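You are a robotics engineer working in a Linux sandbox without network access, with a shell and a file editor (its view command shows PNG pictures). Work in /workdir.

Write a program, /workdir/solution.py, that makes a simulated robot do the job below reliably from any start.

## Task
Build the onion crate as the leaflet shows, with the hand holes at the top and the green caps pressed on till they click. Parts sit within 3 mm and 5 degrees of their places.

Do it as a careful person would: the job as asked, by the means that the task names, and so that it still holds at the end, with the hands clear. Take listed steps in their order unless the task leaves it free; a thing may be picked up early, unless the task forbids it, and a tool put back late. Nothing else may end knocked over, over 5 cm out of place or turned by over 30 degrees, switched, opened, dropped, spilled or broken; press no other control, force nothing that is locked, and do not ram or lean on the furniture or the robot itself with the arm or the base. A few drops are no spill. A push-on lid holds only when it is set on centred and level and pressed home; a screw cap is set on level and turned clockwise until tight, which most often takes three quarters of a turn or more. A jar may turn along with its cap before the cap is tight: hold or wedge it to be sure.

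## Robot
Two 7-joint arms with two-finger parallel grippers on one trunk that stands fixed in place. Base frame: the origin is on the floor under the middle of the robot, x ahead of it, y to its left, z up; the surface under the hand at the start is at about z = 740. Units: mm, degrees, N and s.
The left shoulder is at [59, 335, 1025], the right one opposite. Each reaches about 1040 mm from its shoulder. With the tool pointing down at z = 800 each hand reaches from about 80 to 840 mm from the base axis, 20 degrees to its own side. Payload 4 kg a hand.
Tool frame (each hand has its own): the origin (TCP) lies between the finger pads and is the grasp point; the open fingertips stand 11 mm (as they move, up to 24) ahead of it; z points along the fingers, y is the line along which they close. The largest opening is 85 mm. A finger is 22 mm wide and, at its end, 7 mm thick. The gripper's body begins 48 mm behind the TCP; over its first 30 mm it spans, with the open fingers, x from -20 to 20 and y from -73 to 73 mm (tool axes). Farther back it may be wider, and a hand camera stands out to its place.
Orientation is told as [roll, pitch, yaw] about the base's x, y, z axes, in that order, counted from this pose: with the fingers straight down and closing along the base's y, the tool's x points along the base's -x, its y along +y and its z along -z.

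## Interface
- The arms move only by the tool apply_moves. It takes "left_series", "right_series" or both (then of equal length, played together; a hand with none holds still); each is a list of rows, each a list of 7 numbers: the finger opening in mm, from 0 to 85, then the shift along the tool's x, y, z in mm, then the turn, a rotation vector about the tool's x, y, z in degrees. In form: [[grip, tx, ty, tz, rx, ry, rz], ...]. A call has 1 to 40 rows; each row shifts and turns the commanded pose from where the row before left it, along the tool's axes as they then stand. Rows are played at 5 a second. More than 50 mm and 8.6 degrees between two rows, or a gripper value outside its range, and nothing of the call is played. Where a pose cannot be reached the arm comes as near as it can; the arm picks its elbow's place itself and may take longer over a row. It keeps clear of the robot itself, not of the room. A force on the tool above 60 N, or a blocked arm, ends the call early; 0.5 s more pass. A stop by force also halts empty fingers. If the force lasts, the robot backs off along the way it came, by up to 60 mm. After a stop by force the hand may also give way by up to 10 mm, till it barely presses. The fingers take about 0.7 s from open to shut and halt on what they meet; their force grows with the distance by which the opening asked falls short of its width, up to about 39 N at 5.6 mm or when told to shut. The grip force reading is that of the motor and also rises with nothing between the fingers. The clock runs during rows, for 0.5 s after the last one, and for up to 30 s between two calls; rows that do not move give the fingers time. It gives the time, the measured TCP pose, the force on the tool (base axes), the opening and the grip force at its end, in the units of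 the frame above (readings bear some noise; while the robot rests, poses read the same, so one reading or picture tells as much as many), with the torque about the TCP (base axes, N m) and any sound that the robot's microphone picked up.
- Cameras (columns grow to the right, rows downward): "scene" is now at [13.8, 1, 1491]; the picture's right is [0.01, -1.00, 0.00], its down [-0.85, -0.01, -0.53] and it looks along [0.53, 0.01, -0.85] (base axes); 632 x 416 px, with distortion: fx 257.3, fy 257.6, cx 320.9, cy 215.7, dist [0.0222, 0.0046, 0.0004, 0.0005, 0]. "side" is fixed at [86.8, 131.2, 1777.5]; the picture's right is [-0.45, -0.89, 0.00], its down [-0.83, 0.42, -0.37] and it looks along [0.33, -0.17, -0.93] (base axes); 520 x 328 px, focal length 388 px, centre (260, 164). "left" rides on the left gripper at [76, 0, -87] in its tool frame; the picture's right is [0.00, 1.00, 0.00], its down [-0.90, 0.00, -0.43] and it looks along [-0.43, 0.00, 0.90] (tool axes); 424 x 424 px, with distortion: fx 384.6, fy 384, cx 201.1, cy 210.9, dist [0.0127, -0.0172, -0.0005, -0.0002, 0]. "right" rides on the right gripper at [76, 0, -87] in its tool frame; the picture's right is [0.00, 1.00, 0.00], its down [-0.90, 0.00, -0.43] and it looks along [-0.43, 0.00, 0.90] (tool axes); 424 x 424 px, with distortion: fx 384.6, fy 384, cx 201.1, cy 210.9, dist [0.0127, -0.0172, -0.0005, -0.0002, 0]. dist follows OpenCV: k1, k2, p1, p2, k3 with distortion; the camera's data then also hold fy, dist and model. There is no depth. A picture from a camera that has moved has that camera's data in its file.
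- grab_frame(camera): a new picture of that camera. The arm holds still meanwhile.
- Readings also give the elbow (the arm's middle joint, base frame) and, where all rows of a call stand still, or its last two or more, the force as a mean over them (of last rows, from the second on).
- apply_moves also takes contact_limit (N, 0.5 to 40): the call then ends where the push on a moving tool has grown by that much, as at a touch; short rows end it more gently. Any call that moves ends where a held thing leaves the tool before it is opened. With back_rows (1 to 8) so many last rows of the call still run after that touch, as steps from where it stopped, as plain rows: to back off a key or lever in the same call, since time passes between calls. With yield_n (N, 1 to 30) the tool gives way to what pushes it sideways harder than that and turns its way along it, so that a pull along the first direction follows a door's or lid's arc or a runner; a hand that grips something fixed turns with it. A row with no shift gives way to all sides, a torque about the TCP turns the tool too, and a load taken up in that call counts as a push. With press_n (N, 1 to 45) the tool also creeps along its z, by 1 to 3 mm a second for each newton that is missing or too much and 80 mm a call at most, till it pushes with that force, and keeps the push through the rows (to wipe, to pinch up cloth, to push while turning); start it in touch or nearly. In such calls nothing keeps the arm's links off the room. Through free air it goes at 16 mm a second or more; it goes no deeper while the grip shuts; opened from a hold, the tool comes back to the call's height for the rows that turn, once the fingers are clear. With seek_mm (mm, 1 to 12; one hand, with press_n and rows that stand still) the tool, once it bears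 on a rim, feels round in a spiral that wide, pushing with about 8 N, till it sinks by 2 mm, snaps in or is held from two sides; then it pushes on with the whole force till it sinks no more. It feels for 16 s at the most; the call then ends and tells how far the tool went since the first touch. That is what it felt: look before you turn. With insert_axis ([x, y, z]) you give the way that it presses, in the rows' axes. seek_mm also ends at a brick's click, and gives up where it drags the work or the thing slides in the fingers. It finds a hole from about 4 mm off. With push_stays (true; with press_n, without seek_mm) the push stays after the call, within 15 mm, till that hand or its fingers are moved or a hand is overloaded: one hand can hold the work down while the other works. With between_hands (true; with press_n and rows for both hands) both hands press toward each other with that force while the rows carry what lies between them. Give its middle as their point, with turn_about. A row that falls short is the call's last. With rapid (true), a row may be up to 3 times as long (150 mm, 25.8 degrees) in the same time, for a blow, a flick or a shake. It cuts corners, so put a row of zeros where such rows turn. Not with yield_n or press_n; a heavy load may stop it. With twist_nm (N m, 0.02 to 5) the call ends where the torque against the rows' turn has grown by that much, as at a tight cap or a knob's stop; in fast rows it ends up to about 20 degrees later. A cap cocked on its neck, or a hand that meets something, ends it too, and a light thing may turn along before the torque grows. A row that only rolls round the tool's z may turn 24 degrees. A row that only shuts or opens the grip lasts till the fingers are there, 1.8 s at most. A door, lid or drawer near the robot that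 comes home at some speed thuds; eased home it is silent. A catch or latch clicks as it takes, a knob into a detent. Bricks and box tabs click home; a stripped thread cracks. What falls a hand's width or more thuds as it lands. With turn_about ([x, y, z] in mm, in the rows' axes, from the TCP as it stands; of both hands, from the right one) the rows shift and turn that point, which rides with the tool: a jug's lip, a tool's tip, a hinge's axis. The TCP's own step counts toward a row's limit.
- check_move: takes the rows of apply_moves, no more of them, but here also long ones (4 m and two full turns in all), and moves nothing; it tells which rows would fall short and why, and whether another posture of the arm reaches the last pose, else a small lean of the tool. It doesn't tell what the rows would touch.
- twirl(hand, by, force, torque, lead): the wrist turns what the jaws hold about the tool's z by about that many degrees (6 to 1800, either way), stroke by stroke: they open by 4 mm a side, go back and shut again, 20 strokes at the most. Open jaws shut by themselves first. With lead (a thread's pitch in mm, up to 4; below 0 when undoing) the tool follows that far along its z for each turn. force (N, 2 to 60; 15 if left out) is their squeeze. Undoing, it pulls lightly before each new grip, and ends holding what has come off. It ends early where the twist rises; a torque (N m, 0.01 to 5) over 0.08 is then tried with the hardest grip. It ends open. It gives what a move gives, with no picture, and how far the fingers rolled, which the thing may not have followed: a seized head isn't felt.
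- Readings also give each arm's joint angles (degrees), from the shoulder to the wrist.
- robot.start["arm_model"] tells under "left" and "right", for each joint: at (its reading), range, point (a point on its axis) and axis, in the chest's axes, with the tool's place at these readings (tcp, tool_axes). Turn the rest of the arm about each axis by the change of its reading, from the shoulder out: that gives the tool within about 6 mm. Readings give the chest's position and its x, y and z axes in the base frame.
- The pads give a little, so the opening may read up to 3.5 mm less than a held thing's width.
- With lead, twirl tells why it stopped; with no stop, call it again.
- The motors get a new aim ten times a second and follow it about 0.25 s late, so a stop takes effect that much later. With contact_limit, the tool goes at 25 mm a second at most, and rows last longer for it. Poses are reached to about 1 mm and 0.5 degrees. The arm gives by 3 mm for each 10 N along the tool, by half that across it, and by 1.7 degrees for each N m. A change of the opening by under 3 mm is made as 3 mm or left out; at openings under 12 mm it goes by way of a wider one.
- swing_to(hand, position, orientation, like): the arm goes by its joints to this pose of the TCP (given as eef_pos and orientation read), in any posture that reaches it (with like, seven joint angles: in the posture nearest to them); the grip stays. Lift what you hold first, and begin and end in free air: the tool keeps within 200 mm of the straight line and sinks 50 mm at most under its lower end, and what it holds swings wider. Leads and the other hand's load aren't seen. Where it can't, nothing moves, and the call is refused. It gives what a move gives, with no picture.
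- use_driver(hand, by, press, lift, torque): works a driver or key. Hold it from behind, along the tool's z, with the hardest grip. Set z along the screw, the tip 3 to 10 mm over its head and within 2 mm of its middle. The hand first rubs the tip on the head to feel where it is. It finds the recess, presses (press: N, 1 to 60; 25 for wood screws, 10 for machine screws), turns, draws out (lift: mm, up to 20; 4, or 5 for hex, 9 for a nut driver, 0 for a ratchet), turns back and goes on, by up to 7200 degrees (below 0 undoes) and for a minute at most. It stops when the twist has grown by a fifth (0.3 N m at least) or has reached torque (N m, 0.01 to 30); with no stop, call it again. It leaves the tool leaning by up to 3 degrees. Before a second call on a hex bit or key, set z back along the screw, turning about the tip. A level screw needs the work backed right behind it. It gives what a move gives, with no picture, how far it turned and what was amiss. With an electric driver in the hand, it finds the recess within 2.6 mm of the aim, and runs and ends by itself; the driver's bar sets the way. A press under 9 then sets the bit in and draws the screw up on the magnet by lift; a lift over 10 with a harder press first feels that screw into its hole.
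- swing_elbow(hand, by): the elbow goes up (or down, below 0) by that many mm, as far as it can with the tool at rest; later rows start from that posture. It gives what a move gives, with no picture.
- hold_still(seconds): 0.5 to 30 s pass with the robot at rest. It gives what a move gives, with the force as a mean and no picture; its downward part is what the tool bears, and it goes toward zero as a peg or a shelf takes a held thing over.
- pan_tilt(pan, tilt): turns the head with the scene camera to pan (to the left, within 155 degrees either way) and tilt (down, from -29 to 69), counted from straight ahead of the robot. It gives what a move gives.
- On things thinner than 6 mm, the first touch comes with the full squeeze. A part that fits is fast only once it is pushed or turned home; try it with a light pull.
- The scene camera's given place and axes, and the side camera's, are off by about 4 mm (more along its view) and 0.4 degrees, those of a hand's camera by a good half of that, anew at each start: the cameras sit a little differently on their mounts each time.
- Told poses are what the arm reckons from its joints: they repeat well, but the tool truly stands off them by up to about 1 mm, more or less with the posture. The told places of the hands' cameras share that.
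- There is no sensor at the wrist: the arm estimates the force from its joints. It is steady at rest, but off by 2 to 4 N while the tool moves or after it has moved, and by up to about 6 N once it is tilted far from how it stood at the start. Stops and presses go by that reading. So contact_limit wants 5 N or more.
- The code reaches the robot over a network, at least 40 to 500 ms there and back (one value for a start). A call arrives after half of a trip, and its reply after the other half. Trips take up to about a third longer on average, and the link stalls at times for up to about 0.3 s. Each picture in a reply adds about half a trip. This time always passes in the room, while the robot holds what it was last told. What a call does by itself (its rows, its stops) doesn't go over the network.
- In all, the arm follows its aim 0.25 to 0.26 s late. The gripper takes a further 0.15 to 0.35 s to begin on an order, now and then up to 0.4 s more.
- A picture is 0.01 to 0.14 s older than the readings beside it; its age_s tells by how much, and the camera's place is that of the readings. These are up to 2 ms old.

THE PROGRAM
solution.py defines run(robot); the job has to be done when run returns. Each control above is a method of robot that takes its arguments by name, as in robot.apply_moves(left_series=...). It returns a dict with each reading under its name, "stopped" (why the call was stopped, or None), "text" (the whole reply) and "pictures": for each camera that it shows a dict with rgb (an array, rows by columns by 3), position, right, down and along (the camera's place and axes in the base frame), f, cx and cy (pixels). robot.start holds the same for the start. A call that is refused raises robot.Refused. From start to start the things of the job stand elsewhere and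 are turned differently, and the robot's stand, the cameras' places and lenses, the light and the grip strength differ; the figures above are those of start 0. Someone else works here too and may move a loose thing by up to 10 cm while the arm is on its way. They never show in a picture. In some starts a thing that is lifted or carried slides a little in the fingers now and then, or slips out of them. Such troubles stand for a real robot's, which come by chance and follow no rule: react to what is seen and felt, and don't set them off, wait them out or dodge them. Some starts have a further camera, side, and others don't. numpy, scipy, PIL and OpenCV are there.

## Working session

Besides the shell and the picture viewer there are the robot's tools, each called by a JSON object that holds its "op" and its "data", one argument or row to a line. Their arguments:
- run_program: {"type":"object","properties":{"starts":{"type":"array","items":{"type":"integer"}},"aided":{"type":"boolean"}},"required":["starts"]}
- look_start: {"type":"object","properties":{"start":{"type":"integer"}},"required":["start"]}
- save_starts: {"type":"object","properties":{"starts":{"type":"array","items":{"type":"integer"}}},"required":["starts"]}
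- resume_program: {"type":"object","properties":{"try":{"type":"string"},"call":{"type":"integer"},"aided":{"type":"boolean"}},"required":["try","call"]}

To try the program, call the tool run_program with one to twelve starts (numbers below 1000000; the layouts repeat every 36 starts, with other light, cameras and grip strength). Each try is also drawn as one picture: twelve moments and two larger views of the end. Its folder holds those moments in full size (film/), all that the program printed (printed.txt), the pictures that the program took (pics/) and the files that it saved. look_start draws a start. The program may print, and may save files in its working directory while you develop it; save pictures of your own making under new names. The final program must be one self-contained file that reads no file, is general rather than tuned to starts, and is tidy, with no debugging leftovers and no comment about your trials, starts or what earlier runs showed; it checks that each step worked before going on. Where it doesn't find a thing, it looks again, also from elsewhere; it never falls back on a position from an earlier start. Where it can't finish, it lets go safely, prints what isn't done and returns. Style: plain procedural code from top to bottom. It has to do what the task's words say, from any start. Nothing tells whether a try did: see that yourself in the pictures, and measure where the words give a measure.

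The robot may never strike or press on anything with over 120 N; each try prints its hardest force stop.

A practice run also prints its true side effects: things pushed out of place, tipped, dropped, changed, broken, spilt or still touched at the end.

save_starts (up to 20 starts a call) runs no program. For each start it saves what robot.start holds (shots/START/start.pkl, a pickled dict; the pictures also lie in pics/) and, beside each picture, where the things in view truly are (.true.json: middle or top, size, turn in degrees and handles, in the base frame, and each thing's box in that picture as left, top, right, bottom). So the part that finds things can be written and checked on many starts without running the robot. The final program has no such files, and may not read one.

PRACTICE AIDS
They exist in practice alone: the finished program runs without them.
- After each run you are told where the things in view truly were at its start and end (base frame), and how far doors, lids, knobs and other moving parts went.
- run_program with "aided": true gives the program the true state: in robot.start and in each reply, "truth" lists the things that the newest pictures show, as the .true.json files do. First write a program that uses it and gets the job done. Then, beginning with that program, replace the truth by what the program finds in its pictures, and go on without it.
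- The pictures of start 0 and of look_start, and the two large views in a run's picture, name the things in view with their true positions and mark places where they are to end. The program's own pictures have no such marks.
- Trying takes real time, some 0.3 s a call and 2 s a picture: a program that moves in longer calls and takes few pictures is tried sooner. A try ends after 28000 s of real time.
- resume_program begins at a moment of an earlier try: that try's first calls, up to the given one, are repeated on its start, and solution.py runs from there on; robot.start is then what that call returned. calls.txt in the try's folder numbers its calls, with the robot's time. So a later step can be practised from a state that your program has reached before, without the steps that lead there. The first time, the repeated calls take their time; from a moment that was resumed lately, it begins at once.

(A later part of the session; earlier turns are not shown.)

```bash
cd /workdir; cat src/e_job.py src/f_take.py
```

```text
# ---------------------------------------------------------------- getting to know the table

def resting(part, across=3.0, turn=2.0):
    """A body for a part that stands on something: it can only have shifted and turned level."""
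    return body([part], frame(middle_of(part)), (across, across, 0.02, 0.15, 0.15, turn))


def wake_up(robot):
    """Note where the arms are, and bring both into a known posture at the sides."""
    start = robot.start
    job.clear()
    job.update(robot=robot, now=start, things=[], lost=[], heard="")
    chest = from_axes(start["chest position"], start["chest axes"])
    for hand in OTHER:
        job[hand] = {"aim": measured(hand), "grip": 85, "holds": None, "correction": np.eye(4),
                     "shoulder": apply(chest, start["arm_model"][hand]["point"][1])}
    for hand in OTHER:
        swing_home(hand)
    job["now"] = robot.pan_tilt(pan=0, tilt=56)


def survey():
    """Find the board, the two mats with their parts and the leaflet in the scene picture."""
    view = look("scene")
    for kind, z, low, high in (("board", TABLE + 18, (250, -350, -90), (820, 350, 81)),
                               ("left mat", MAT, (150, 0, -27), (620, 620, 27)),
                               ("right mat", MAT, (230, -620, -27), (700, 0, 27))):
        pose, score = find_by_colour(view, kind, z, low, high)
        log(kind, step_of(pose), score)  #DEV
        job[kind] = new_part(kind, pose)
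        job[kind]["parts"] = [new_part(name, pose @ place) for name, place in LAID_OUT.get(kind, [])]
        job["things"] += [job[kind]] + job[kind]["parts"]
    x, y = job["board"]["pose"][:2, 3]
    pose, score = find_by_colour(view, "leaflet", TABLE, (x + 60, y - 250, -27), (x + 350, y + 250, 27))
    job["leaflet"] = new_part("leaflet", pose @ LEAFLET_LEAN)
    job["things"].append(job["leaflet"])
    note_caps(view)


def loose(kind):
    return [thing for thing in job["things"] if thing["kind"] == kind and not thing.get("placed")]


def forget(part):
    job["things"][:] = others_than(part)


def others_than(part):
    return [thing for thing in job["things"] if thing is not part]


def note_caps(view):
    """Add the caps that a picture shows and that aren't known yet."""
    for spot in green_spots(view):
        known = [middle_of(cap) for cap in job["things"] if cap["kind"] == "cap"]
        if all(norm(np.cross(middle - spot, unit(spot - view["pose"][:3, 3]))) > 20 for middle in known):
            job["things"].append(new_part("cap", cap_pose(spot, UP)))


def calibrate(hand):
    """Look at the hand's own mat from several sides, to place its parts and the camera on its mount."""
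    mat = job[hand + " mat"]
    target = np.mean([middle_of(part) for part in mat["parts"]], axis=0)
    together = body([mat] + mat["parts"], frame(target), (15, 15, 0, 0, 0, 3))
    mount = body([], None, (2.5, 2.5, 3.5, 0.3, 0.3, 0.3))
    for roll, aside in ((120, 0), (85, 50), (20, -60), (-50, 60), (-125, -50)):
        poses = [aimed_at(target, 310, yaw, (0, 0)) @ frame((0, aside, 0)) for yaw in range(0, 360, 5)]
        pose = min(poses, key=lambda p: abs(posture(hand, p)["roll"] + SIDE[hand] * roll))
        if posture(hand, pose)["strain"] > 1 or not travel(hand, raised(pose, underside(hand)), rest=3):
            continue
        view = look(hand)
        mount["members"].append(view), mount["start"].append(view["told"])
        move_body(mount, mount["step"])
        if len(mount["members"]) == 1:
            search([view], together, (22, 22, 0, 0, 0, 3), 5.0)
            search([view], together, (4, 4, 0, 0, 0, 1), 2.0)
        fit(mount["members"], [together, mount], reaches=(7, 5, 3.5, 2.5))
        log(hand, roll, job["now"][hand + "_joint angles"], mount["step"], together["step"], np.array([p["found"] for p in mat["parts"]]))  #DEV
    fit(mount["members"], [mount] + [resting(part, 1.0, 1.0) for part in mat["parts"]], reaches=(3.5, 2.5, 2.5))
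    job[hand]["correction"] = frame(mount["step"][:3], mount["step"][3:])
    log(hand, mount["step"], mount["doubt"], np.array([p["found"] for p in mat["parts"]]))  #DEV
    keep("cal_" + hand, mount["members"])  #DEV


def inspect_cap(hand, cap):
    """Look at a cap from three sides, to see where it lies and which way up. False if it is gone."""
    views = []
    for roll in (110, 0, -110)[::1 if posture(hand, job[hand]["aim"])["roll"] > 0 else -1]:
        poses = [aimed_at(middle_of(cap), 290, yaw, (0, -lean)) for yaw in range(0, 360, 10) for lean in (0, 12)]
        arms = [posture(hand, raised(pose, underside(hand))) for pose in poses]
        best = np.argmin([abs(arm["roll"] - roll) + 60 * arm["strain"] + 5 * (k % 2 == 0) for k, arm in enumerate(arms)])
        travel(hand, raised(poses[best], underside(hand)), rest=2)
        views.append(look(hand))
        spots = [spot for spot in green_spots(views[-1]) if norm(spot - middle_of(cap)) < (25 if len(views) == 1 else 8)]
        if spots:
            cap["pose"] = cap_pose(min(spots, key=lambda spot: norm(spot - middle_of(cap))), UP)
            cap["seen"] = True
    if not cap.get("seen"):
        forget(cap)
        return False
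    middle = middle_of(cap)
    fit(views, [body([cap], frame(middle), (2, 2, 0.5, 0, 0, 0))])
    axis = cap_axis(views, middle_of(cap))
    if axis[2] < 0.99:
        cap["pose"] = cap_pose(middle_of(cap), axis)
        fit(views, [body([cap], frame(middle), (1, 1, 0.5, 5, 5, 5))], reaches=(2.5, 2.5))
        axis = cap["pose"][:3, 2]
        cap["pose"] = cap_pose(middle_of(cap), axis if axis[2] > -0.98 else -UP)
    log("cap", middle_of(cap), "tilt", angle_between(cap["pose"][:3, 2], UP), cap["found"])  #DEV
    keep("cap", views)  #DEV
    return True


# ---------------------------------------------------------------- choosing a grasp

def grip(axes, width, gap, points, ahead, lifts):
    """A way to hold a part: the axes along which the fingers may close, the part's width there, the
    opening that goes round it, the points that they may grip as (cost, x, z), how far such a point
    is ahead of the TCP, and by how much the grip may be shallower where there is no room."""
    return {"axes": axes, "width": width, "gap": gap, "points": points, "ahead": ahead, "lifts": lifts}


def either_side(z, *alongs):
    return [((x / 45) ** 2, x, z) for x in sorted({sign * along for along in alongs for sign in (1, -1)})]


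X, Y, Z = np.eye(3)
GRIPS = {
    "post": [grip([X, Y], 24, 42, [(0, 0, 82), (1.5, 0, 55), (2, 0, 25)], 4, (0, 6, 12, 18))],
    "end board": [grip([Y], 7, 26, either_side(78, 0, 12, 24, 36), 4, (0, 8, 16, 24)),
                  grip([Z], 16, 22, either_side(94, 0, 10), 21.5, (0, 1, 2))],
    "slat": [grip([Y], 7, 18, either_side(16, 0, 15, 30, 50), 12, (0, 4, 8, 12)),
             grip([Z], 27, 40, either_side(17, 0, 25, 50), 20.5, (0, 1, 2))],
    "rail": [grip([Y], 26, 34, either_side(5, 0, 20, 50, 75), 14, (0, 2, 4, 6, 8)),
             grip([Z], 10, 24, either_side(5, 0, 40, 75), 12, (0, 4, 8))],
    "cap": [grip([level(0, 0, 0, a)[:3, 0] for a in range(0, 180, 30)], 24, 36, [(0, 0, 12)], 15, (0, 2, 4, 6))],
}
USUAL_HAND = {"post": "right", "end board": "right", "slat": "left", "rail": "left", "cap": "right"}


def between_fingers(y):
    """The way up that passes between fingers which close along y."""
    return unit(UP - y * y[2])


def grasps_of(part):
    """Tool poses for gripping a part as it lies, each with a cost for leaning and being off its middle."""
    for how in GRIPS[part["kind"]]:
        for axis, sign in itertools.product(how["axes"], (1, -1)):
            y = sign * part["pose"][:3, :3] @ axis
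            if abs(y[2]) < 0.72:
                down = -between_fingers(y)
                for lean, (cost, x, z) in itertools.product(range(-60, 61, 10), how["points"]):
                    tool = from_axes(apply(part["pose"], (x, 0, z)), [np.cross(y, down), y, down])
                    yield cost + (lean / 30) ** 2 + 10 * abs(y[2]), how, tool @ frame(turn=(0, lean, 0)) @ frame(-Z * how["ahead"])


def reach_strain(hand, pose, points):
    return max(posture(hand, tool)["strain"] for tool in (pose, raised(pose, points)))


def ways_to_carry(hand, parts, goals, count=6):
    """The best ways to take one of these parts to a goal, within reach and touching nothing.

    goals(part, grasp) lists where a part may go when it is held so, as (cost, pose).
    """
    choices = []
    for part in parts:
        for cost, how, pick in grasps_of(part):
            grasp = inv(part["pose"]) @ pick
            points = np.vstack([box_corners(hand_boxes(how["gap"])), load_points(part["kind"], inv(grasp))])
            strain = reach_strain(hand, pick, points)
            for extra, goal in goals(part, grasp) if strain < 1 else ():
                put = goal @ grasp
                put_strain = reach_strain(hand, put, points) if put[2, 2] < -0.3 else 1
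                if put_strain < 1:
                    choices.append({"cost": cost + extra + 2 * (strain ** 2 + put_strain ** 2), "part": part,
                                    "how": how, "pick": pick, "goal": goal, "points": points})
    ways = []
    for way in sorted(choices, key=lambda way: way["cost"])[:600]:
        if len(ways) >= count and way["cost"] > ways[count - 1]["cost"]:
            break
        if find_room(way):
            ways = sorted(ways + [way], key=lambda way: way["cost"])
    return ways[:count]


def find_room(way):
    """Settle on the deepest grip at which the hand touches nothing, neither taking nor putting."""
    part, how = way["part"], way["how"]
    for lift in how["lifts"]:
        pick = shifted(way["pick"], lift * between_fingers(way["pick"][:3, 1]))
        grasp = inv(part["pose"]) @ pick
        room = min(clearance(pose @ grasp, gap, others_than(part))
                   for pose in (part["pose"], way["goal"]) for gap in (how["gap"], how["width"]))
        if min(room, clearance(pick, how["gap"], [part])) > 1.2:
            way.update(pick=pick, grasp=grasp, cost=way["cost"] + max(0.5 - room / 10, 0) + lift / 30)
            way["room"] = round(float(room), 1), lift  #DEV
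            return True
    return False


# ---------------------------------------------------------------- taking a part, and letting it go

def steer(hand, tool, wanted, gain=1.0):
    """The pose to ask for, so that the tool, now truly at one pose, comes to the wanted one."""
    return stepped(tool, gain * step_of(inv(tool) @ wanted)) @ inv(tool) @ job[hand]["aim"]


def backed_off(tool, distance):
    return shifted(tool, distance * between_fingers(tool[:3, 1]))


def hover_over(hand, way):
    """Open the hand high over a part; the other hand makes way if need be."""
    hover = raised(backed_off(way["pick"], 50), box_corners(hand_boxes(60)))
    if arms_apart(hand, hover, job[OTHER[hand]]["aim"]) < 80:
        park(OTHER[hand])
    job[hand]["grip"] = 60
    return travel(hand, hover)


def can_carry(hand, way):
    put = way["goal"] @ way["grasp"]
    return can_reach(hand, [way["pick"]] + thinned(over_the_top(hand, way["pick"], put, way["points"])) + [put])


def confirm_place(hand, part, span):
    """See that a part lies where it is thought to, and place it exactly. Returns the tool's true pose."""
    view = look(hand)
    turn = 0 if part["kind"] == "cap" else 1
    before = part["pose"]  #DEV
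    found = locate([view], [part], frame(middle_of(part)), (2, 2, 0.02, 0.1, 0.1, turn),
                   (span, span, 0, 0, 0, 5 * turn), 0.8)
    log("take", part["kind"], step_of(inv(before) @ part["pose"]), "found", found, int(part["shown"]), "lag", step_of(inv(job[hand]["aim"]) @ view["tool"])[:3], truth_near(part["kind"], middle_of(part)))  #DEV
    keep("take_" + part["kind"], [view])  #DEV
    if found < (0.35 if part["kind"] == "cap" else 0.55):
        lose(part)
        raise Setback(f"the {part['kind']} is not where it was")
    return view["tool"]


def grip_part(hand, way):
    """Look at a part from just above it, then go round it and shut the fingers."""
    part, how = way["part"], way["how"]
    job[hand].update(grip=how["gap"] + 14, gap=how["gap"], width=how["width"])
    if not move(hand, [backed_off(way["pick"], 45)], rest=3):
        raise Setback(f"the hand did not get to the {part['kind']}")
    tool = confirm_place(hand, part, 8)
    pick = steer(hand, tool, part["pose"] @ way["grasp"])
    job[hand]["grip"] = how["gap"]
    move(hand, [backed_off(pick, 42)], rest=3)
    arrived = move(hand, [pick], contact_limit=10)
    if arrived:
        set_grip(hand, 0)
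    log("gripped", arrived, opening(hand), job["now"][hand + "_ft_force"])  #DEV
    if not arrived or not is_holding(hand):
        let_go(hand)
        lose(part)
        raise Setback(f"the fingers did not close on the {part['kind']}")


def take(hand, way):
    """Grip a part and lift it out of its place."""
    grip_part(hand, way)
    job[hand].update({"holds": way["part"], "in hand": inv(way["grasp"]), "origin": way["part"]["pose"]})
    move_by(hand, UP * 24, stride=8)


def push_down(hand, distance, force):
    """Move down till the push has grown by this force, and tell how far the tool truly went."""
    before = measured(hand)
    arrived = move_by(hand, -UP * distance, stride=5 if force < 10 else 2, rest=1, contact_limit=force)
    log("  push", distance, force, "-" if arrived else "stopped", measured(hand)[:3, 3] - before[:3, 3], job["now"][hand + "_ft_force"])  #DEV
    return before[2, 3] - measured(hand)[2, 3]


def let_go(hand):
    """Open the fingers a little, and go straight up."""
    job[hand]["holds"] = None
    set_grip(hand, job[hand]["gap"])
    move(hand, [backed_off(job[hand]["aim"], 42)], stride=14)
    job[hand]["grip"] = 60
    rise(hand)


def put_back(hand):
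    """Set what is left in the fingers down where it came from; it has to be looked for again."""
    part = job[hand]["holds"]
    part["pose"] = measured(hand) @ job[hand]["in hand"]
    if opening(hand) > 2.5:
        job[hand]["width"] = opening(hand)
        travel(hand, raised(job[hand]["origin"] @ inv(job[hand]["in hand"]), underside(hand)), rest=2)
        part["pose"] = job[hand]["origin"]
        push_down(hand, (job[hand]["aim"] @ job[hand]["in hand"])[2, 3] - part["pose"][2, 3] + 3, 7)
    let_go(hand)
    lose(part)
```

```bash
cd /workdir; cat src/g_put.py src/h_more.py
```

```text
# ---------------------------------------------------------------- putting a part in

def crate_parts():
    return [job["board"]] + [thing for thing in job["things"] if thing.get("placed")]


def crate_body(across=3.0, turn=1.0):
    return body(crate_parts(), job["board"]["pose"], (across, across, 0, 0, 0, turn))


def watcher_body(view):
    return body([view], None, (0.7, 0.7, 0.7, 0.1, 0.1, 0.1))


def seated(seat):
    return job["board"]["pose"] @ seat


def watch(hand, slot, others, aside=0):
    """Bring the idle hand's camera to where it sees a part go in, across the crate's corner."""
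    board = job["board"]["pose"]
    target = apply(seated(slot["seats"][0]), SHAPES[slot["kind"]]["middle"]) + UP * slot["entry"] * 0.7

    def misfit(sight):
        x, y, z = sight @ board[:3, :3]
        wanted = {"end board": 30, "slat": 60, "rail": 60}.get(slot["kind"], 45) + aside
        across, down = np.degrees(np.arctan2(abs(y), abs(x))), np.degrees(np.arcsin(-z))
        return ((across - wanted) / 40) ** 2 + ((down - 28) / 25) ** 2 + max(SIDE[hand] * sight[1] + 0.3, 0)

    job[hand]["grip"] = 85
    return go_to_view(hand, target, 340, misfit, others)


def look_at_crate(hand):
    """Pictures from both hands, with the crate placed anew in them; none if it is no longer there."""
    views = [look(hand), look(OTHER[hand])]
    if job[hand]["holds"] is not None:
        job[hand]["holds"]["pose"] = views[0]["tool"] @ job[hand]["in hand"]
    crate = crate_body()
    fit(views, [crate, watcher_body(views[1])], reaches=(7, 5, 3.5, 2.5))
    log("  crate", crate["step"][[0, 1, 5]], share_found(crate_parts()), int(job["board"]["shown"]), step_of(inv(views[1]["told"] @ job[OTHER[hand]]["correction"]) @ views[1]["pose"])[:3])  #DEV
    if share_found(crate_parts()) > 0.6:
        return views
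    keep("nocrate", views)  #DEV
    move_body(crate, np.zeros(6))
    return []


def locate_held(hand, views):
    """Measure how the part sits in the fingers; it may have slid or turned there."""
    part, tool = job[hand]["holds"], views[0]["tool"]
    y, up = tool[:3, 1], between_fingers(tool[:3, 1])
    about = from_axes(apply(tool, (0, 0, 5)), [np.cross(y, up), y, up])
    round_part = part["kind"] == "cap"
    spread = (1.5, 0.6, 1.5, 0.05, 0.05, 0.05) if round_part else (1.5, 0.6, 1.5, 0.5, 1.5, 0.5)
    before = part["pose"]  #DEV
    locate(views, [part], about, spread, (5, 0, 8, 0, 0, 0) if round_part else (10, 0, 30, 0, 14, 0))
    fit(views, [crate_body(1, 0.3), watcher_body(views[1]), body([part], about, spread)], reaches=(2.5, 2.5))
    job[hand]["in hand"] = inv(tool) @ part["pose"]
    log("  held", step_of(inv(about) @ part["pose"] @ inv(before) @ about), "f", part["found"], int(part["shown"]), truth_near(part["kind"], middle_of(part)))  #DEV
    keep("held_" + part["kind"], views)  #DEV


def offsets(part, pose):
    """How far the part stands sideways, and how high, at its worst, from where it would be at that pose."""
    form = SHAPES[part["kind"]]
    points = np.array([(0, 0, 0), form["middle"]]) if part["kind"] == "cap" else box_corners(form["bounds"])
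    off = apply(part["pose"], points) - apply(pose, points)
    return norm(off[:, :2], axis=1).max(), off[:, 2].max()


def line_up(hand, slot, seat):
    """Bring the held part just over its seat, correcting by the pictures till it is true."""
    part, gain = job[hand]["holds"], 1.0
    for attempt in range(6):
        views = look_at_crate(hand)
        if not views:
            return False
        locate_held(hand, views)
        wanted = shifted(seated(seat), UP * (slot["entry"] + 4))
        aside, above = offsets(part, wanted)
        log("  off", step_of(inv(wanted) @ part["pose"]), aside)  #DEV
        if above < 8 and aside < 0.55 + 0.2 * attempt:
            return True
        if clearance(seated(seat) @ inv(job[hand]["in hand"]), opening(hand), others_than(part)) <= 0:
            return False
        gain = 0.65 if aside < 2 and above < 8 else 1.0
        aim = steer(hand, views[0]["tool"], wanted @ inv(job[hand]["in hand"]), gain)
        high = shifted(aim, UP * max(job[hand]["aim"][2, 3] - aim[2, 3], 6))
        move(hand, [high], stride=20)
        move(hand, [aim], stride=20, rest=2, contact_limit=12)
    return False


def feel_in(hand, depth):
    """Feel round for the opening that the part has just missed, and push it in."""
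    way = (-UP @ job[hand]["aim"][:3, :3]).tolist()
    still = [[0.0] * 7] * 5
    job["now"] = job["robot"].apply_moves(**{hand + "_series": still}, press_n=12, seek_mm=3, insert_axis=way)
    job["heard"] += str(job["now"].get("heard", ""))
    log("  feel", job["now"]["text"][-400:])  #DEV
    job[hand]["aim"] = measured(hand)


def push_in(hand, slot, seat, feel):
    """Lower the lined-up part into its seat. Returns whether it went in."""
    part = job[hand]["holds"]
    short = offsets(part, seated(seat))[1]
    short -= push_down(hand, short + 3, 8)
    log("down short", short)  #DEV
    if short < 4:
        return True
    if short < slot["entry"] - 3:
        push_down(hand, short + 8, 18)
    elif feel:
        feel_in(hand, short)
    views = look_at_crate(hand)
    if views:
        locate_held(hand, views)
    aside, above = offsets(part, seated(seat))
    log("then", aside, above)  #DEV
    return bool(views) and aside < 4 and above < 4


def press(hand, force):
    """Push down firmly, then ease off."""
    aim = job[hand]["aim"]
    went = push_down(hand, 0.8 * force, force)
    move(hand, [shifted(aim, UP * (1.5 - went))], stride=5)


def has_clicked():
    return "snap" in job["heard"] or "click" in job["heard"]


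def choose_seat(hand, slots):
    """The best of these slots, and its seat, for the held part as it now sits in the fingers."""
    part, choices = job[hand]["holds"], []
    for slot in slots:
        for seat in slot["seats"]:
            put = seated(seat) @ inv(job[hand]["in hand"])
            strain = reach_strain(hand, put, underside(hand))
            if strain < 1 and put[2, 2] < -0.3 and clearance(put, opening(hand), others_than(part)) > 0:
                choices.append((strain - put[2, 2], slot, seat))
    if not choices:
        raise Setback(f"the {part['kind']} cannot be put in as it sits in the fingers")
    return min(choices, key=lambda choice: choice[0])[1:]


def put_in(hand, slots, slot, seat):
    """Put the held part into a slot, or into another of these if that no longer suits. Returns the slot."""
    part = job[hand]["holds"]
    job["heard"] = ""
    for attempt in range(5):
        if attempt:
            rise(hand)
            if share_found(crate_parts()) <= 0.6:
                park(hand)
                find_crate(OTHER[hand])
            slot, seat = choose_seat(hand, slots)
            put = seated(seat) @ inv(job[hand]["in hand"])
            park(hand)
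            watch(OTHER[hand], slot, [put, raised(put, underside(hand))], 25 * (-1) ** attempt)
        above = raised(seated(seat) @ inv(job[hand]["in hand"]), underside(hand))
        if travel(hand, above, rest=2) and line_up(hand, slot, seat) and push_in(hand, slot, seat, attempt > 0):
            for force in (28, 38) if part["kind"] == "cap" else (14,):
                if not has_clicked() or part["kind"] != "cap":
                    press(hand, force)
            let_go(hand)
            confirm_seated(hand, part, seat)
            return slot
    raise Setback(f"the {part['kind']} would not go in")


def confirm_seated(hand, part, seat):
    """See that a part that was let go sits home, and press it down if it stands proud."""
    is_cap = part["kind"] == "cap"
    for attempt in range(3):
        part["pose"] = seated(seat)
        views = look_at_crate(hand)
        if not views:
            break
        part["pose"] = seated(seat)
        found = locate(views, [part], part["pose"], (1, 1, 2) + (0.05 if is_cap else 0.7,) * 3, (2, 2, 14, 0, 0, 0), 0.75)
        aside, above = offsets(part, seated(seat))
        log("placed", step_of(inv(seated(seat)) @ part["pose"]), found, aside, above, job["heard"], truth_near(part["kind"], middle_of(part)))  #DEV
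        keep("placed_" + part["kind"], views)  #DEV
        if found < (0.35 if is_cap else 0.5) or aside > 6:
            break
        if has_clicked() if is_cap else above < 2.2:
            part.update(placed=True, pose=seated(seat))
            return
        tap_down(hand, part, 40 if is_cap else 22)
    lose(part)
    raise Setback(f"the {part['kind']} is not in its seat")


def tap_down(hand, part, force):
    """Press on a part's top with the shut fingertips."""
    form = SHAPES[part["kind"]]
    top = apply(part["pose"], (0, 0, form["bounds"][:, 5].max()))
    poses = [tool_pose(top, yaw, (0, lean)) @ frame(-Z * fingertip(0)) for yaw in range(0, 360, 30) for lean in (0, -15, 15)]
    poses = [pose for pose in poses if clearance(pose, 0, others_than(part)) > 0]
    for pose in sorted(poses, key=lambda pose: posture(hand, pose)["strain"] + 10 * pose[2, 2])[:3]:
        job[hand]["grip"] = 0
        if travel(hand, shifted(pose, UP * 15), rest=3):
            move(hand, [steer(hand, look(hand)["tool"], shifted(pose, UP * 10))], rest=2)
            push_down(hand, 40, 7)
            press(hand, force)
            job[hand]["gap"] = 0
            return let_go(hand)


# ---------------------------------------------------------------- turning a cap the right way up

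def free_spots():
    """Places on the right mat where a cap can be set down, well away from everything else."""
    mat = job["right mat"]["pose"]
    spots = apply(mat, [(x, y, 0) for x in (-85, -55, 45, 112) for y in (-105, -50, 0, 50, 105)])
    return [spot for spot in spots if all(norm(middle_of(cap) - spot) > 45 for cap in loose("cap"))]


def cap_goals(hand, cap, tilts):
    """Goals for setting a cap down at one of these tilts, given as (cost, tilt)."""
    shoulder = job[hand]["shoulder"]
    spots = sorted(free_spots(), key=lambda spot: abs(norm((spot - shoulder)[:2]) - 460))[:5]

    def goals(part, grasp):
        spin = level(0, 0, 0, np.degrees(np.arctan2(grasp[0, 1], grasp[1, 1])))
        for (cost, tilt), sign in itertools.product(tilts, (1, -1)):
            turned = frame(turn=(0, sign * tilt, 0)) @ spin @ frame(-SHAPES["cap"]["middle"])
            lean = angle_between((turned @ grasp)[:3, 2], -UP)
            for spot, yaw in itertools.product(spots, range(0, 360, 30)) if lean < 62 else ():
                goal = level(*(spot + UP * (14.5 + tilt % 106 / 15)), yaw) @ turned
                toward = unit(goal[:2, 2]) @ unit((shoulder - spot)[:2]) if tilt > 90 else 0.3
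                yield cost + (lean / 30) ** 2 + 3 * (toward - 0.3) ** 2, goal

    return goals


def turn_cap(cap):
    """Turn a fallen cap upright, or else to where that can be done next time."""
    for tilts in ([(0, 0), (0.5, 10), (1.5, 20)], [(0, 106)]):
        for hand in ("right", "left"):
            for way in ways_to_carry(hand, [cap], cap_goals(hand, cap, tilts)):
                log("turn", hand, way["cost"], way["room"], "leans", yaw_and_lean(way["pick"])[1], yaw_and_lean(way["goal"] @ way["grasp"])[1], "to", way["goal"][:3, 3], way["goal"][:3, 2])  #DEV
                park(OTHER[hand])
                if hover_over(hand, way) and can_carry(hand, way):
                    take(hand, way)
                    travel(hand, shifted(way["goal"] @ way["grasp"], UP * 8))
                    push_down(hand, 10, 6)
                    let_go(hand)
                    cap.update(pose=way["goal"], seen=False)
                    return True
    return False


# ---------------------------------------------------------------- keeping the crate within reach

def overreach(board):
    """By how much the crate's seats lie farther out than the hands work well."""
    corners = apply(board, [(x, y, 0) for x, y in CORNERS]) - job["right"]["shoulder"]
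    sides = apply(board, [(0, 65, 0), (0, -65, 0)]) - job["left"]["shoulder"]
    return max(norm(corners[:, :2], axis=1).max() - 745, norm(sides[:, :2], axis=1).max() - 650)


def nearer_place():
    """The smallest shift of the board, clear of everything else, that brings it within reach."""
    board = job["board"]["pose"]
    mats = [job["left mat"], job["right mat"]]
    front = max(apply(mat["pose"], SHAPES[mat["kind"]]["wire"])[:, 0].min() for mat in mats)
    others = [thing for thing in job["things"] if all(thing is not part for part in crate_parts())]
    wire = np.vstack([apply(thing["pose"], SHAPES[thing["kind"]]["wire"]) for thing in others])
    wire = wire[wire[:, 2] < TABLE + 30] * (1, 1, 0) + UP * (board[2, 3] - 1)

    def room(shift):
        return distance_to_boxes(apply(inv(shifted(board, shift)), wire), SHAPES["board"]["boxes"])

    least = min(room(np.zeros(3)) - 1, 12)
    shifts = [np.array([x, y, 0.0]) for x in range(-220, 1, 10) for y in range(-100, 101, 10)]
    for shift in sorted(shifts, key=lambda s: 10 * max(overreach(shifted(board, s)), 0) + norm(s)):
        on_table = apply(shifted(board, shift), SHAPES["board"]["wire"])[:, 0].min() > front
        if on_table and all(room(shift * t) > least for t in (1, 0.75, 0.5, 0.25)):
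            return shift
    return np.zeros(3)


def draw_crate_nearer():
    """Slide the crate nearer by a post or an end board that already stands in it."""
    shift = nearer_place()
    log("draw", overreach(job["board"]["pose"]), shift, overreach(shifted(job["board"]["pose"], shift)))  #DEV
    handles = [part for part in crate_parts() if part["kind"] in ("post", "end board")]
    for way in ways_to_carry("right", handles if norm(shift) > 15 else [],
                             lambda part, grasp: [(0, shifted(part["pose"], shift))], 3):
        park("left")
        if hover_over("right", way) and can_reach("right", [way["pick"], shifted(way["pick"], shift)]):
            pose = way["part"]["pose"]
            grip_part("right", way)
            way["part"]["pose"], before = pose, measured("right")
            move_by("right", shift - UP, stride=6)
            log("drawn", job["now"]["right_ft_force"], job["now"]["right_ft_torque"])  #DEV
            for part in crate_parts():
                part["pose"] = shifted(part["pose"], (measured("right") - before)[:3, 3] * (1, 1, 0))
            let_go("right")
            park("right")
            find_crate("left")
            return


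def find_crate(hand):
    """Place the crate exactly from above; if it isn't there, search for it from farther up."""
    job[hand]["grip"] = 85
    for distance, span, turn in ((360, 24, 5), (480, 130, 45), (360, 24, 5), (520, 200, 90), (360, 24, 5)):
        go_to_view(hand, middle_of(job["board"]), distance, lambda sight: (1 + sight[2]) * 6)
        view = look(hand)
        crate = crate_body(200, 90)
        search([view], crate, (span, span, 0, 0, 0, turn), 5.0)
        search([view], crate, (8, 8, 0, 0, 0, 2), 3.0)
        fit([view], [crate], reaches=(7, 5, 3.5, 2.5))
        log("board", crate["step"], share_found(crate_parts()), job["board"]["shown"], step_of(job["board"]["pose"]))  #DEV
        keep("board", [view])  #DEV
        if share_found(crate_parts()) < 0.7:
            move_body(crate, np.zeros(6))
        elif span < 50:
            return
    raise Setback("the crate was not found")
```

```bash
cd /workdir; cat src/i_lost.py src/z_run.py src/dev.py; cat tools/off.py tools/show.py tools/plan.py
```

```text
# ---------------------------------------------------------------- finding what is lost

def lose(part):
    """A loose part is no longer where it was thought to be."""
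    if not part.get("placed"):
        forget(part)
        if part["kind"] != "cap":
            job["lost"].append(part)


def find_lost():
    for part in job["lost"]:
        views = [look("scene")]
        log("LOST", part["kind"], middle_of(part), [t for t in job["truth"] if t["tilt"] > 3])
        target = middle_of(part) * (1, 1, 0) + UP * TABLE
        hand = "left" if target[1] > 0 else "right"
        for azimuth in (0, 120, 240):
            wanted = unit(level(0, 0, 0, azimuth)[:3, 0] * 0.45 - UP)
            go_to_view(hand, target, 400, lambda sight: (angle_between(sight, wanted) / 15) ** 2)
            views.append(look(hand))
        keep("lost_" + part["kind"], views)
        raise SystemExit


# ---------------------------------------------------------------- the job

def leaflet_steps():
    """The leaflet's steps in order. Each has slots: a kind of part, the poses on the board in which
    it sits right, and how far above them it enters."""
    def slot(kind, x, y, z, yaws, entry):
        return {"kind": kind, "seats": [level(x, y, z, yaw) for yaw in yaws], "entry": entry}

    steps = [[slot("post", x, y, 0, [180 + 90 * k], TENON) for k, (x, y) in enumerate(CORNERS)],
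             [slot("end board", x, 0, 0, (90, 270), POST_HEIGHT) for x in (105, -105)]]
    steps += [[slot("slat", 0, y, z, (0, 180), POST_HEIGHT - z) for y in (65, -65)] for z in (0, 34, 68)]
    steps.append([slot("rail", 0, y, POST_HEIGHT, (0, 180), PIN_HEIGHT) for y in (65, -65)])
    steps.append([slot("cap", x, y, POST_HEIGHT + 10, range(0, 360, 30), PIN_HEIGHT - 10) for x, y in CORNERS])
    return steps


def ready_caps():
    """Find a cap, turn it upright if it has fallen over, and return it."""
    for attempt in range(8):
        if not loose("cap"):
            park("left"), park("right")
            note_caps(look("scene"))
        if not loose("cap"):
            break
        cap = min(loose("cap"), key=lambda cap: (not cap.get("seen"), cap["pose"][2, 2] < 0.9, middle_of(cap)[1]))
        if not cap.get("seen") and not inspect_cap("right", cap):
            continue
        if cap["pose"][2, 2] > 0.9:
            return [cap]
        if not turn_cap(cap):
            break
    return []


def add_part(slots):
    """Fill one of these slots, the nearest if that can be done. Returns the slot."""
    kind = slots[0]["kind"]
    if len(crate_parts()) > 1 and overreach(job["board"]["pose"]) > 25:
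        draw_crate_nearer()
    parts = ready_caps() if kind == "cap" else loose(kind)
    for hand in (USUAL_HAND[kind], OTHER[USUAL_HAND[kind]]):
        for slot in sorted(slots, key=lambda slot: norm(seated(slot["seats"][0])[:3, 3] - job[hand]["shoulder"])):
            for way in ways_to_carry(hand, parts, lambda part, grasp: [(0, seated(seat)) for seat in slot["seats"]]):
                log("WAY", hand, kind, way["cost"], "room", way["room"], "grasp", way["grasp"][:3, 3], yaw_and_lean(way["grasp"])[1], "rolls", int(posture(hand, way["pick"])["roll"]), int(posture(hand, way["goal"] @ way["grasp"])["roll"]))  #DEV
                put = way["goal"] @ way["grasp"]
                path = [put] + thinned(over_the_top(hand, way["pick"], put, way["points"]))
                if hover_over(hand, way) and watch(OTHER[hand], slot, path) and can_carry(hand, way):
                    seat = inv(job["board"]["pose"]) @ way["goal"]
                    take(hand, way)
                    return put_in(hand, slots, slot, seat)
    raise Setback(f"no {kind} could be taken")


def regroup():
    """After a setback: empty the hands, clear the view, and find the crate and what is lost."""
    for hand in OTHER:
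        if job[hand]["holds"] is not None:
            put_back(hand)
        rise(hand)
    for hand in OTHER:
        park(hand)
    find_crate("left")
    find_lost()


def persist(action, *arguments):
    """Do a step, starting afresh after each setback. Returns its result, or None after too many."""
    for attempt in range(6):
        try:
            if attempt:
                regroup()
            return action(*arguments)
        except (Setback, job["robot"].Refused) as setback:
            print("Setback:", setback)
            log("SETBACK", setback)  #DEV
    return None


def run(robot):
    wake_up(robot)
    survey()
    calibrate("right")
    park("right")
    calibrate("left")
    find_crate("left")
    for slots in leaflet_steps():
        while slots:
            filled = persist(add_part, slots)
            if filled is None:
                print("failed", slots[0]["kind"])
                return
            slots = [slot for slot in slots if slot is not filled]
    park("left"), park("right")
    print("done")




# ---- development hooks
import pickle, time
np.set_printoptions(precision=2, suppress=True, linewidth=200)
LOG = open("log.txt", "w")
KEPT = [0]
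def log(*a):
    print("%6.1f" % job["now"]["time_s"], *[round(float(x), 2) if isinstance(x, (float, np.floating)) else x for x in a], file=LOG, flush=True)
def keep(name, views):
    KEPT[0] += 1
    slim = lambda p: {k: v for k, v in p.items() if k in ("kind", "pose", "found", "shown", "placed")}
    out = []
    for v in views:
        d = {k: x for k, x in v.items() if k not in ("image", "parts", "edge maps", "colours")}
        d["png"] = cv2.imencode(".png", np.round(v["image"] * 255).astype(np.uint8))[1]
        d["parts"] = [slim(p) for p in v["parts"]]
        out.append(d)
    pickle.dump(out, open("k%03d_%s.pkl" % (KEPT[0], name.replace(" ", "_")), "wb"))

def note_reply(hand):
    r = job["now"]
    for key in set(r) - set(job["robot"].start):
        if not any(w in key for w in ("mean force", "joints allow", "stopped in row", "truth")): log("   NEW", key, str(r[key])[:150])
    if r["stopped"] and "as much as was asked" not in r["stopped"]: log("   STOP", r["stopped"][:200])
def truth_near(kind, point, reply=None):
    name = {"post": "corner post", "rail": "top rail", "cap": "ball cap", "board": "bottom board"}.get(kind, kind)
    t = [x for x in job.get("truth", []) if x["name"] == name]
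    if not t: return None
    t = min(t, key=lambda x: norm(np.array(x["centre"]) - point))
    return np.array(t["centre"]) - point, t["yaw"], t["tilt"]
_run = run
def run(robot):
    try:
        _run(robot)
    except SystemExit:
        print("stopped for a lost part")
# offline helpers
import sys,glob,pickle,json,numpy as np,cv2
np.set_printoptions(precision=2,suppress=True,linewidth=170)
exec(''.join(open(f).read() for f in sorted(glob.glob('/workdir/src/[a-z]_*.py'))))
def truth(s):
    th={}
    for f in glob.glob(f'/workdir/shots/{s}/pics/*.true.json'):
        for t in json.load(open(f))['things']: th[(t['name'],tuple(t['centre']))]=t
    return list(th.values())
def true_parts(s):
    T=truth(s); g=lambda n:[t for t in T if t['name']==n]
    b=g('bottom board')[0]; board=new_part('board',level(*b['centre'][:2],758,b['yaw']))
    sl=sorted(g('slat')+g('top rail'),key=lambda t:t['centre'][0]); d=np.subtract(sl[-1]['centre'],sl[0]['centre'])
    lm=new_part('left mat',level(*sl[0]['centre'][:2],748,np.degrees(np.arctan2(d[1],d[0]))))
    po=sorted(g('corner post'),key=lambda t:t['centre'][1]); d=np.subtract(po[-1]['centre'],po[0]['centre'])
    rm=new_part('right mat',level(*np.mean([t['centre'] for t in po],0)[:2],748,np.degrees(np.arctan2(d[1],d[0]))-90))
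    P=[board,lm,rm]
    for m in (lm,rm): P+=[new_part(k,m['pose']@q) for k,q in LAID_OUT[m['kind']]]
    return P
def overlay(view,parts,sc=2,rot=None):
    im=cv2.resize((view['image'][:,:,::-1]**0.85*255).astype(np.uint8),None,fx=sc,fy=sc,interpolation=cv2.INTER_CUBIC)
    if parts:
        e=visible_edges(view,parts); off,sure=match_edges(view,e,2.5)
        for p,o,s in zip(e['pixels'],off,sure):
            c=(0,255,0) if s>0.1 and abs(o)<1 else (0,0,255)
            cv2.circle(im,tuple(np.round((p*sc+(sc-1)/2)*16).astype(int)),12,c,-1,cv2.LINE_AA,4)
    if rot is None: rot=view['camera'] in('left','right')
    return np.ascontiguousarray(im[::-1,::-1]) if rot else im
def sheet(ims,cols,f='/workdir/view/a.png'):
    H=max(i.shape[0] for i in ims);W=max(i.shape[1] for i in ims)
    ims=[cv2.copyMakeBorder(i,0,H-i.shape[0],0,W-i.shape[1],0) for i in ims]
    while len(ims)%cols: ims.append(np.zeros_like(ims[0]))
    cv2.imwrite(f,np.vstack([np.hstack(ims[i:i+cols]) for i in range(0,len(ims),cols)]))
HE0={'right':frame([-1.63,1.02,.49],[-.15,.08,.05]),'left':frame([.12,-2.19,4.88],[-.06,.06,.06])}
def oldview(f,cam,parts,gap=85):
    p=pickle.load(open(f,'rb')); v=make_view(cam,p,HE0.get(cam,np.eye(4)),parts,[])
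    if cam in HE0: v['hands']=[(v['told']@inv(CAMERA_ON_TOOL),hand_boxes(gap)[:10])]
    return v
def log(*a): print(*a)
def keep(*a): pass
def kept(f):
    vs=pickle.load(open(glob.glob(f)[0],'rb'))
    for v in vs: v['image']=cv2.imdecode(v['png'],-1).astype(np.float32)/255; v['parts']=vs[0]['parts']
    return vs
def edge_report(groups,kinds,reach=4,least=0.2):
    acc={}
    for views,parts in groups:
      for v in views:
        e=visible_edges(v,parts); off,sure=match_edges(v,e,reach)
        for k,p in enumerate(parts):
            if p['kind'] not in kinds: continue
            m=(e['owner']==k)&(sure>0.3)
            J=np.einsum('ni,nij->nj',e['normal'][m],pixel_motion(v,e['points'][m],p['pose']))[:,:3]
            for n,j,o,l in zip(e['number'][m],J,off[m],e['local'][m]): acc.setdefault((p['kind'],n),[]).append(np.r_[j,o,l])
    for (kind,n),a in sorted(acc.items()):
        a=np.array(a)
        if len(a)<12: continue
        w=np.ones(len(a))
        for it in range(8):
            N=(a[:,:3].T*w)@a[:,:3]+np.eye(3)*1.0; x=np.linalg.solve(N,(a[:,:3].T*w)@a[:,3]); r=a[:,3]-a[:,:3]@x; w=1/(1+(r/0.5)**2)
        if norm(x)>least: print(kind,n,len(a),'from',a[:,4:].min(0),'to',a[:,4:].max(0),'off',x,'res %.2f'%np.median(abs(r)))
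# show.py cols scale files... : overlays of kept views
exec(open('/workdir/tools/off.py').read())
ims=[]
for f in sys.argv[3:]:
    for v in kept(f):
        im=overlay(v,[p for p in v['parts'] if p['kind']!='leaflet'],float(sys.argv[2])); cv2.putText(im,f.split('/')[-1][:-4]+' '+v['camera'],(3,14),0,0.5,(0,255,255),1); ims.append(im)
sheet(ims,int(sys.argv[1]))
exec(open('/workdir/tools/off.py').read())
import time
def setup(s):
    P=true_parts(s); job.clear(); job.update(things=P,board=P[0],lost=[]); job['left mat'],job['right mat']=P[1],P[2]
    for h in OTHER: job[h]={'shoulder':np.array([59,335*SIDE[h],1025.]),'holds':None}
    return P
if __name__=='__main__':
  for s in [int(a) for a in sys.argv[1:]] or range(36):
    P=setup(s); o=''; t=time.time()
    for step in leaflet_steps()[:-1]:
        hand=USUAL_HAND[step[0]['kind']]
        for slot in sorted(step,key=lambda slot: norm(seated(slot["seats"][0])[:3, 3] - job[hand]["shoulder"])):
            parts=loose(slot['kind'])
            W=ways_to_carry(hand,parts,lambda p,g:[(0,seated(q)) for q in slot['seats']])
            if W: w=W[0]; o+=' %3.0f/%.1f/%d'%(yaw_and_lean(w['grasp'])[1][1],w['cost'],w['room'][1])
            else: w={'part':parts[0],'goal':seated(slot['seats'][0])}; o+='  XXXXXX'
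            w['part'].update(pose=w['goal'],placed=True)
        o+=' |'
    print('%2d'%s,P[0]['pose'][:2,3].astype(int),o,'%.0fs'%(time.time()-t),flush=True)
```

```bash
cd /workdir/runs; for d in 014_*; do echo $d $(ls -l --time-style=full-iso $d | awk 'NR>1{print $7}' | cut -c1-8 | sort | sed -n '1p;$p' | tr '\n' ' ') $(wc -l < $d/calls.txt) $(ls $d/pics | grep -c png); done; ls 014_start0 | head -30; awk '{print $0}' 014_start0/calls.txt | head -30; df -h /workdir | tail -1; du -sh /workdir/runs
```

```text
014_start0 00:00:00 11:59:30 673 217
014_start1 00:00:00 11:21:22 208 65
014_start10 00:00:00 12:03:09 611 183
014_start2 00:00:00 11:49:20 635 193
014_start3 00:00:00 12:19:10 772 227
014_start4 00:00:00 11:20:37 170 59
014_start5 00:00:00 12:23:42 749 229
014_start7 00:00:00 11:28:15 252 94
014_start8 00:00:00 11:48:07 623 192
014_start9 00:00:00 11:55:58 710 217
calls.txt
film
film.png
k001_cal_right.pkl
k002_cal_left.pkl
k003_board.pkl
k004_take_post.pkl
k005_held_post.pkl
k006_held_post.pkl
k007_held_post.pkl
k008_placed_post.pkl
k009_take_post.pkl
k010_held_post.pkl
k011_held_post.pkl
k012_held_post.pkl
k013_placed_post.pkl
k014_take_post.pkl
k015_held_post.pkl
k016_held_post.pkl
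k017_held_post.pkl
k018_placed_post.pkl
k019_take_post.pkl
k020_held_post.pkl
k021_held_post.pkl
k022_held_post.pkl
k023_placed_post.pkl
k024_take_end_board.pkl
k025_held_end_board.pkl
k026_held_end_board.pkl
k027_held_end_board.pkl
1 1.1 s apply_moves
2 3.7 s swing_to
3 4.7 s apply_moves
4 7.5 s swing_to
5 8.8 s pan_tilt
6 9.1 s grab_frame
7 13.2 s apply_moves
8 13.5 s grab_frame
9 16.8 s apply_moves
10 17.2 s grab_frame
11 21.2 s apply_moves
12 21.5 s grab_frame
13 26.6 s apply_moves
14 27.0 s grab_frame
15 31.9 s apply_moves
16 32.2 s grab_frame
17 41.8 s apply_moves
18 44.6 s apply_moves
19 45.0 s grab_frame
20 48.3 s apply_moves
21 48.6 s grab_frame
22 52.9 s apply_moves
23 53.3 s grab_frame
24 58.0 s apply_moves
25 58.3 s grab_frame
26 63.5 s apply_moves
27 63.8 s grab_frame
28 68.5 s check_move
29 71.3 s apply_moves
30 71.6 s grab_frame
/dev/vda        252G  2.7G   79G   4% /
1.2G	/workdir/runs
```

```bash
cd /workdir/runs; for s in 1 4 5; do echo == $s; grep -n -B12 -A12 "SETBACK" 014_start$s/log.txt | cut -c1-220 | tail -42; done
```

```text
== 1
96- 303.2   held [-0.05  0.05  0.01 -0.01  0.03  0.09] f 0.87 229 (array([0.03, 0.64, 0.18]), 5.0, 0)
97- 303.2   off [-0.35 -0.14 -0.18 -0.03 -0.05 -0.  ] 0.44
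98- 311.6   push 109.87 8 stopped [  -0.2    0.1 -106.5] [-1.6, 1.2, 2.6]
99- 311.6 down short 0.37
100- 313.5   push 11.2 14 stopped [0.  0.3 0. ] [-1.7, 1.1, 2.9]
101- 318.7   crate [ 0.13  0.41 -0.21] 0.9 347 [0.71 0.23 0.69]
102- 318.7 placed [ 0.1  -0.58  0.04 -0.14  0.05  0.15] 0.93 0.74 0.09  (array([ 0.55,  0.48, -0.04]), 5.0, 0)
103- 318.7 WAY right end board 0.12 room (25.6, 0) grasp [-0.7   0.   81.94] [  0.   -10.02] rolls -100 116
104- 328.3 take end board [-0.87  0.13  0.    0.04 -0.01 -0.2 ] found 0.93 204 lag [ 0.82  0.75 -0.37] (array([0.27, 1.08, 0.  ]), -93.0, 0)
105- 334.2 gripped True 6.7 [-0.7, 1.6, 1.8]
106- 343.8    NEW heard thud
107- 343.8    STOP stopped in row 36 (right hand): the held thing left the tool; the commanded pose is now the measured one
108: 343.8 SETBACK the end board slipped from the fingers
109- 360.9    resync right [ 2.2  7.1 -3.7  0.3 -0.2 -0.2]
110- 363.1    home right [-26.9, 10.8, 2.9, 88.0, -0.3, 81.3, 120.0]
111- 366.9 board [-1.36 -0.61  0.   -0.   -0.   -0.05] 0.91 194.88 [478.78  42.98 758.    -0.     0.   -85.07]
112- 366.9 LOST end board [484.43 101.62 970.16] [{'name': 'end board', 'centre': [623.0, -55.0, 743.0], 'size': [117.0, 7.0, 102.0], 'yaw': -91.0, 'tilt': 90, 'foot_top_z': [740.0, 747.0]}]
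== 4
80- 245.3   held [ 0.14 -0.02 -0.01 -0.03  0.02 -0.13] f 0.93 359 (array([ 0.41,  0.57, -0.61]), 177.0, 0)
81- 245.3   off [-0.5   1.08 -0.39  0.4   0.21 -0.03] 1.32
82- 250.1   crate [-0.31  0.15  0.1 ] 0.93 414 [-2.76  0.79  0.73]
83- 250.1   held [-0.01  0.01 -0.05 -0.04  0.04 -0.21] f 0.93 362 (array([ 0.18,  1.21, -0.18]), 177.0, 0)
84- 250.1   off [-0.74 -0.61  0.18 -0.07  0.24 -0.31] 1.08
85- 253.5   push 22.94 8 stopped [-0.4  0.1 -5.6] [0.8, -0.9, -1.0]
86- 253.5 down short 14.34
87- 253.5   crate [ 0.08  0.01 -0.01] 0.94 409 [-2.87  0.87  0.88]
88- 253.5   held [-0.05 -0.07  0.32  0.18  0.33 -0.09] f 0.92 358 (array([ 0.63,  1.35, -0.95]), 177.0, 0)
89- 253.5 then 1.01 14.72
90- 259.8    NEW heard thud
91- 259.8    STOP stopped in row 7 (right hand): the held thing left the tool; the commanded pose is now the measured one
92: 259.8 SETBACK the post slipped from the fingers
93- 278.9    resync right [-1.1  -1.3   7.6  -0.7   1.    0.11]
94- 282.3    home right [-28.8, 10.9, 0.6, 87.8, 0.0, 81.5, 119.3]
95- 286.4 board [-1.54  1.86 -0.   -0.   -0.    0.03] 0.89 267.03 [525.18  17.42 758.    -0.    -0.   -93.31]
96- 286.4 LOST post [ 538.38  -65.19 1007.26] [{'name': 'corner post', 'centre': [639.0, -92.0, 752.0], 'size': [24.0, 24.0, 140.0], 'yaw': 16.0, 'tilt': 90, 'foot_top_z': [740.0, 764.0]}]
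== 5
289- 889.1   held [-0.38 -0.01  0.03 -0.   -0.   -0.  ] f 0.75 45 (array([-185.77,  -90.51, -139.24]), 141.0, 0)
290- 889.1   off [-0.53 -0.17  0.44  0.03  0.08 -0.52] 0.56
--
374-1154.4   held [ 2.97 -0.13 -0.99  0.   -0.   -0.  ] f 0.66 41 (array([-130.73,  -11.81,  -45.27]), -133.0, 0)
375-1154.4   off [-1.21 -1.96 30.47  0.06  0.05  0.03] 2.31
376-1159.2   crate [-0.25  0.36 -0.05] 0.86 160 [-1.15 -0.32  0.64]
377-1159.2   held [ 0.05  0.02  0.11  0.   -0.    0.  ] f 0.81 40 (array([-128.49,  -13.28,  -16.18]), -133.0, 0)
378-1159.2   off [0.3  0.54 1.38 0.06 0.03 0.02] 0.62
379-1162.5   push 19.68 8 stopped [ 1.7  1.5 -7.3] [1.2, -0.5, 2.1]
380-1162.5 down short 9.38
381-1162.5   crate [-0.19 -0.26 -0.02] 0.83 159 [-1.04 -0.5   0.35]
382-1162.5   held [-0.01  0.07  0.21  0.   -0.    0.  ] f 0.72 41 (array([-130.39,  -14.72,   -8.66]), -133.0, 0)
383-1162.5 then 2.32 9.16
384-1168.4    NEW heard thud
385-1168.4    STOP stopped in row 13 (right hand): the held thing left the tool; the commanded pose is now the measured one
386:1168.4 SETBACK the cap slipped from the fingers
387-1185.6    resync right [-0.2 -0.1  5.  -0.4  0.6  0. ]
388-1187.2    home right [-36.1, 11.2, -8.3, 87.7, 1.6, 81.3, 117.7]
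389-1190.8 board [-0.1   1.5  -0.    0.   -0.    0.23] 0.87 0.0 [525.03  79.01 758.    -0.    -0.   -83.55]
390-1208.0    hole 0.69 [-1.   -0.08 -0.02]
391-1208.0 cap [ 524.51 -208.36  759.78] tilt 85.21 0.76
392-1208.0 turn right 1.28 (1.6, 6) leans [ 0. 10.] [  0.   -10.79] to [ 516.59 -282.19  765.67] [-0.48  0.83 -0.28]
393-1243.9 take cap [ 0.02 -0.06  0.28 -0.    0.   -0.  ] found 0.61 53 lag [-1.4   0.41  0.25] (array([-76.79, 385.38, 123.22]), -133.0, 0)
394-1249.9 gripped True 23.1 [-0.1, -1.3, 3.3]
395-1257.5   push 10 6 - [ 0.3 -0.2 -7.8] [-0.5, -0.8, 3.6]
396-1273.8    hole 0.7 [ 0.49 -0.81  0.31]
397-1273.8 cap [ 511.57 -274.48  759.5 ] tilt 113.08 0.72
398-1273.8 turn right 0.63 (1.9, 6) leans [  0. -10.] [ 0.   -2.92] to [ 519.06 -232.25  765.67] [-0.48  0.83 -0.28]
399-1312.3 take cap [ 0.41  0.06 -0.95 -0.    0.    0.  ] found 0.71 53 lag [-0.33 -0.77  0.11] (array([-63.99, 452.42, 123.5 ]), -133.0, 0)
400-1318.1 gripped True 23.1 [-1.7, 0.3, 0.9]
401-1323.2   push 10 6 - [  0.3   0.1 -10. ] [-1.0, -1.7, 1.3]
402-1339.5    hole 0.55 [ 0.49 -0.87  0.12]
403-1339.5 cap [ 513.56 -225.28  759.79] tilt 102.33 0.68
404:1339.5 SETBACK no cap could be taken
405-1381.8 board [-0.12  0.   -0.    0.   -0.    0.  ] 0.87 0.0 [525.02  79.13 758.    -0.    -0.   -83.54]
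406:1381.8 SETBACK no cap could be taken
407-1421.9 board [-0.01 -0.17  0.    0.   -0.   -0.02] 0.86 0.0 [524.86  79.12 758.    -0.    -0.   -83.56]
408:1421.9 SETBACK no cap could be taken
409-1462.0 board [ 0.1   0.37 -0.    0.   -0.   -0.01] 0.86 0.0 [525.23  79.07 758.    -0.    -0.   -83.57]
410:1462.0 SETBACK no cap could be taken
411-1502.1 board [ 0.08 -0.02 -0.    0.   -0.    0.01] 0.86 0.0 [525.22  78.99 758.    -0.    -0.   -83.57]
412:1502.1 SETBACK no cap could be taken
```

```bash
cd /workdir; cp -r src src_v2; python3 -c "
import cv2; print(cv2.__version__, hasattr(cv2,'createLineSegmentDetector'))
import numpy; print(numpy.__version__)"; python3 tools/show.py 4 1.1 runs/014_start1/k*lost*.pkl runs/014_start4/k*lost*.pkl runs/014_start7/k*lost*.pkl; grep -h "STOP\|NEW" runs/014_*/log.txt | cut -c8-200 | sed 's/[0-9]\+/N/g' | sort | uniq -c | sort -rn | head
```

```text
4.12.0 True
2.3.5
     25    NEW heard snap
      3    STOP stopped in row N (right hand): the held thing left the tool; the commanded pose is now the measured one
      3    NEW left hand out of reach, approached as far as the arm can row N (row N: joint N, N at its end (N is at the shoulder); short by N.N mm and N.N degrees)
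      3    NEW heard thud
      2    NEW right hand out of reach, approached as far as the arm can row N (row N: joint N at its end (N is at the shoulder); short by N.N mm and N.N degrees)
```

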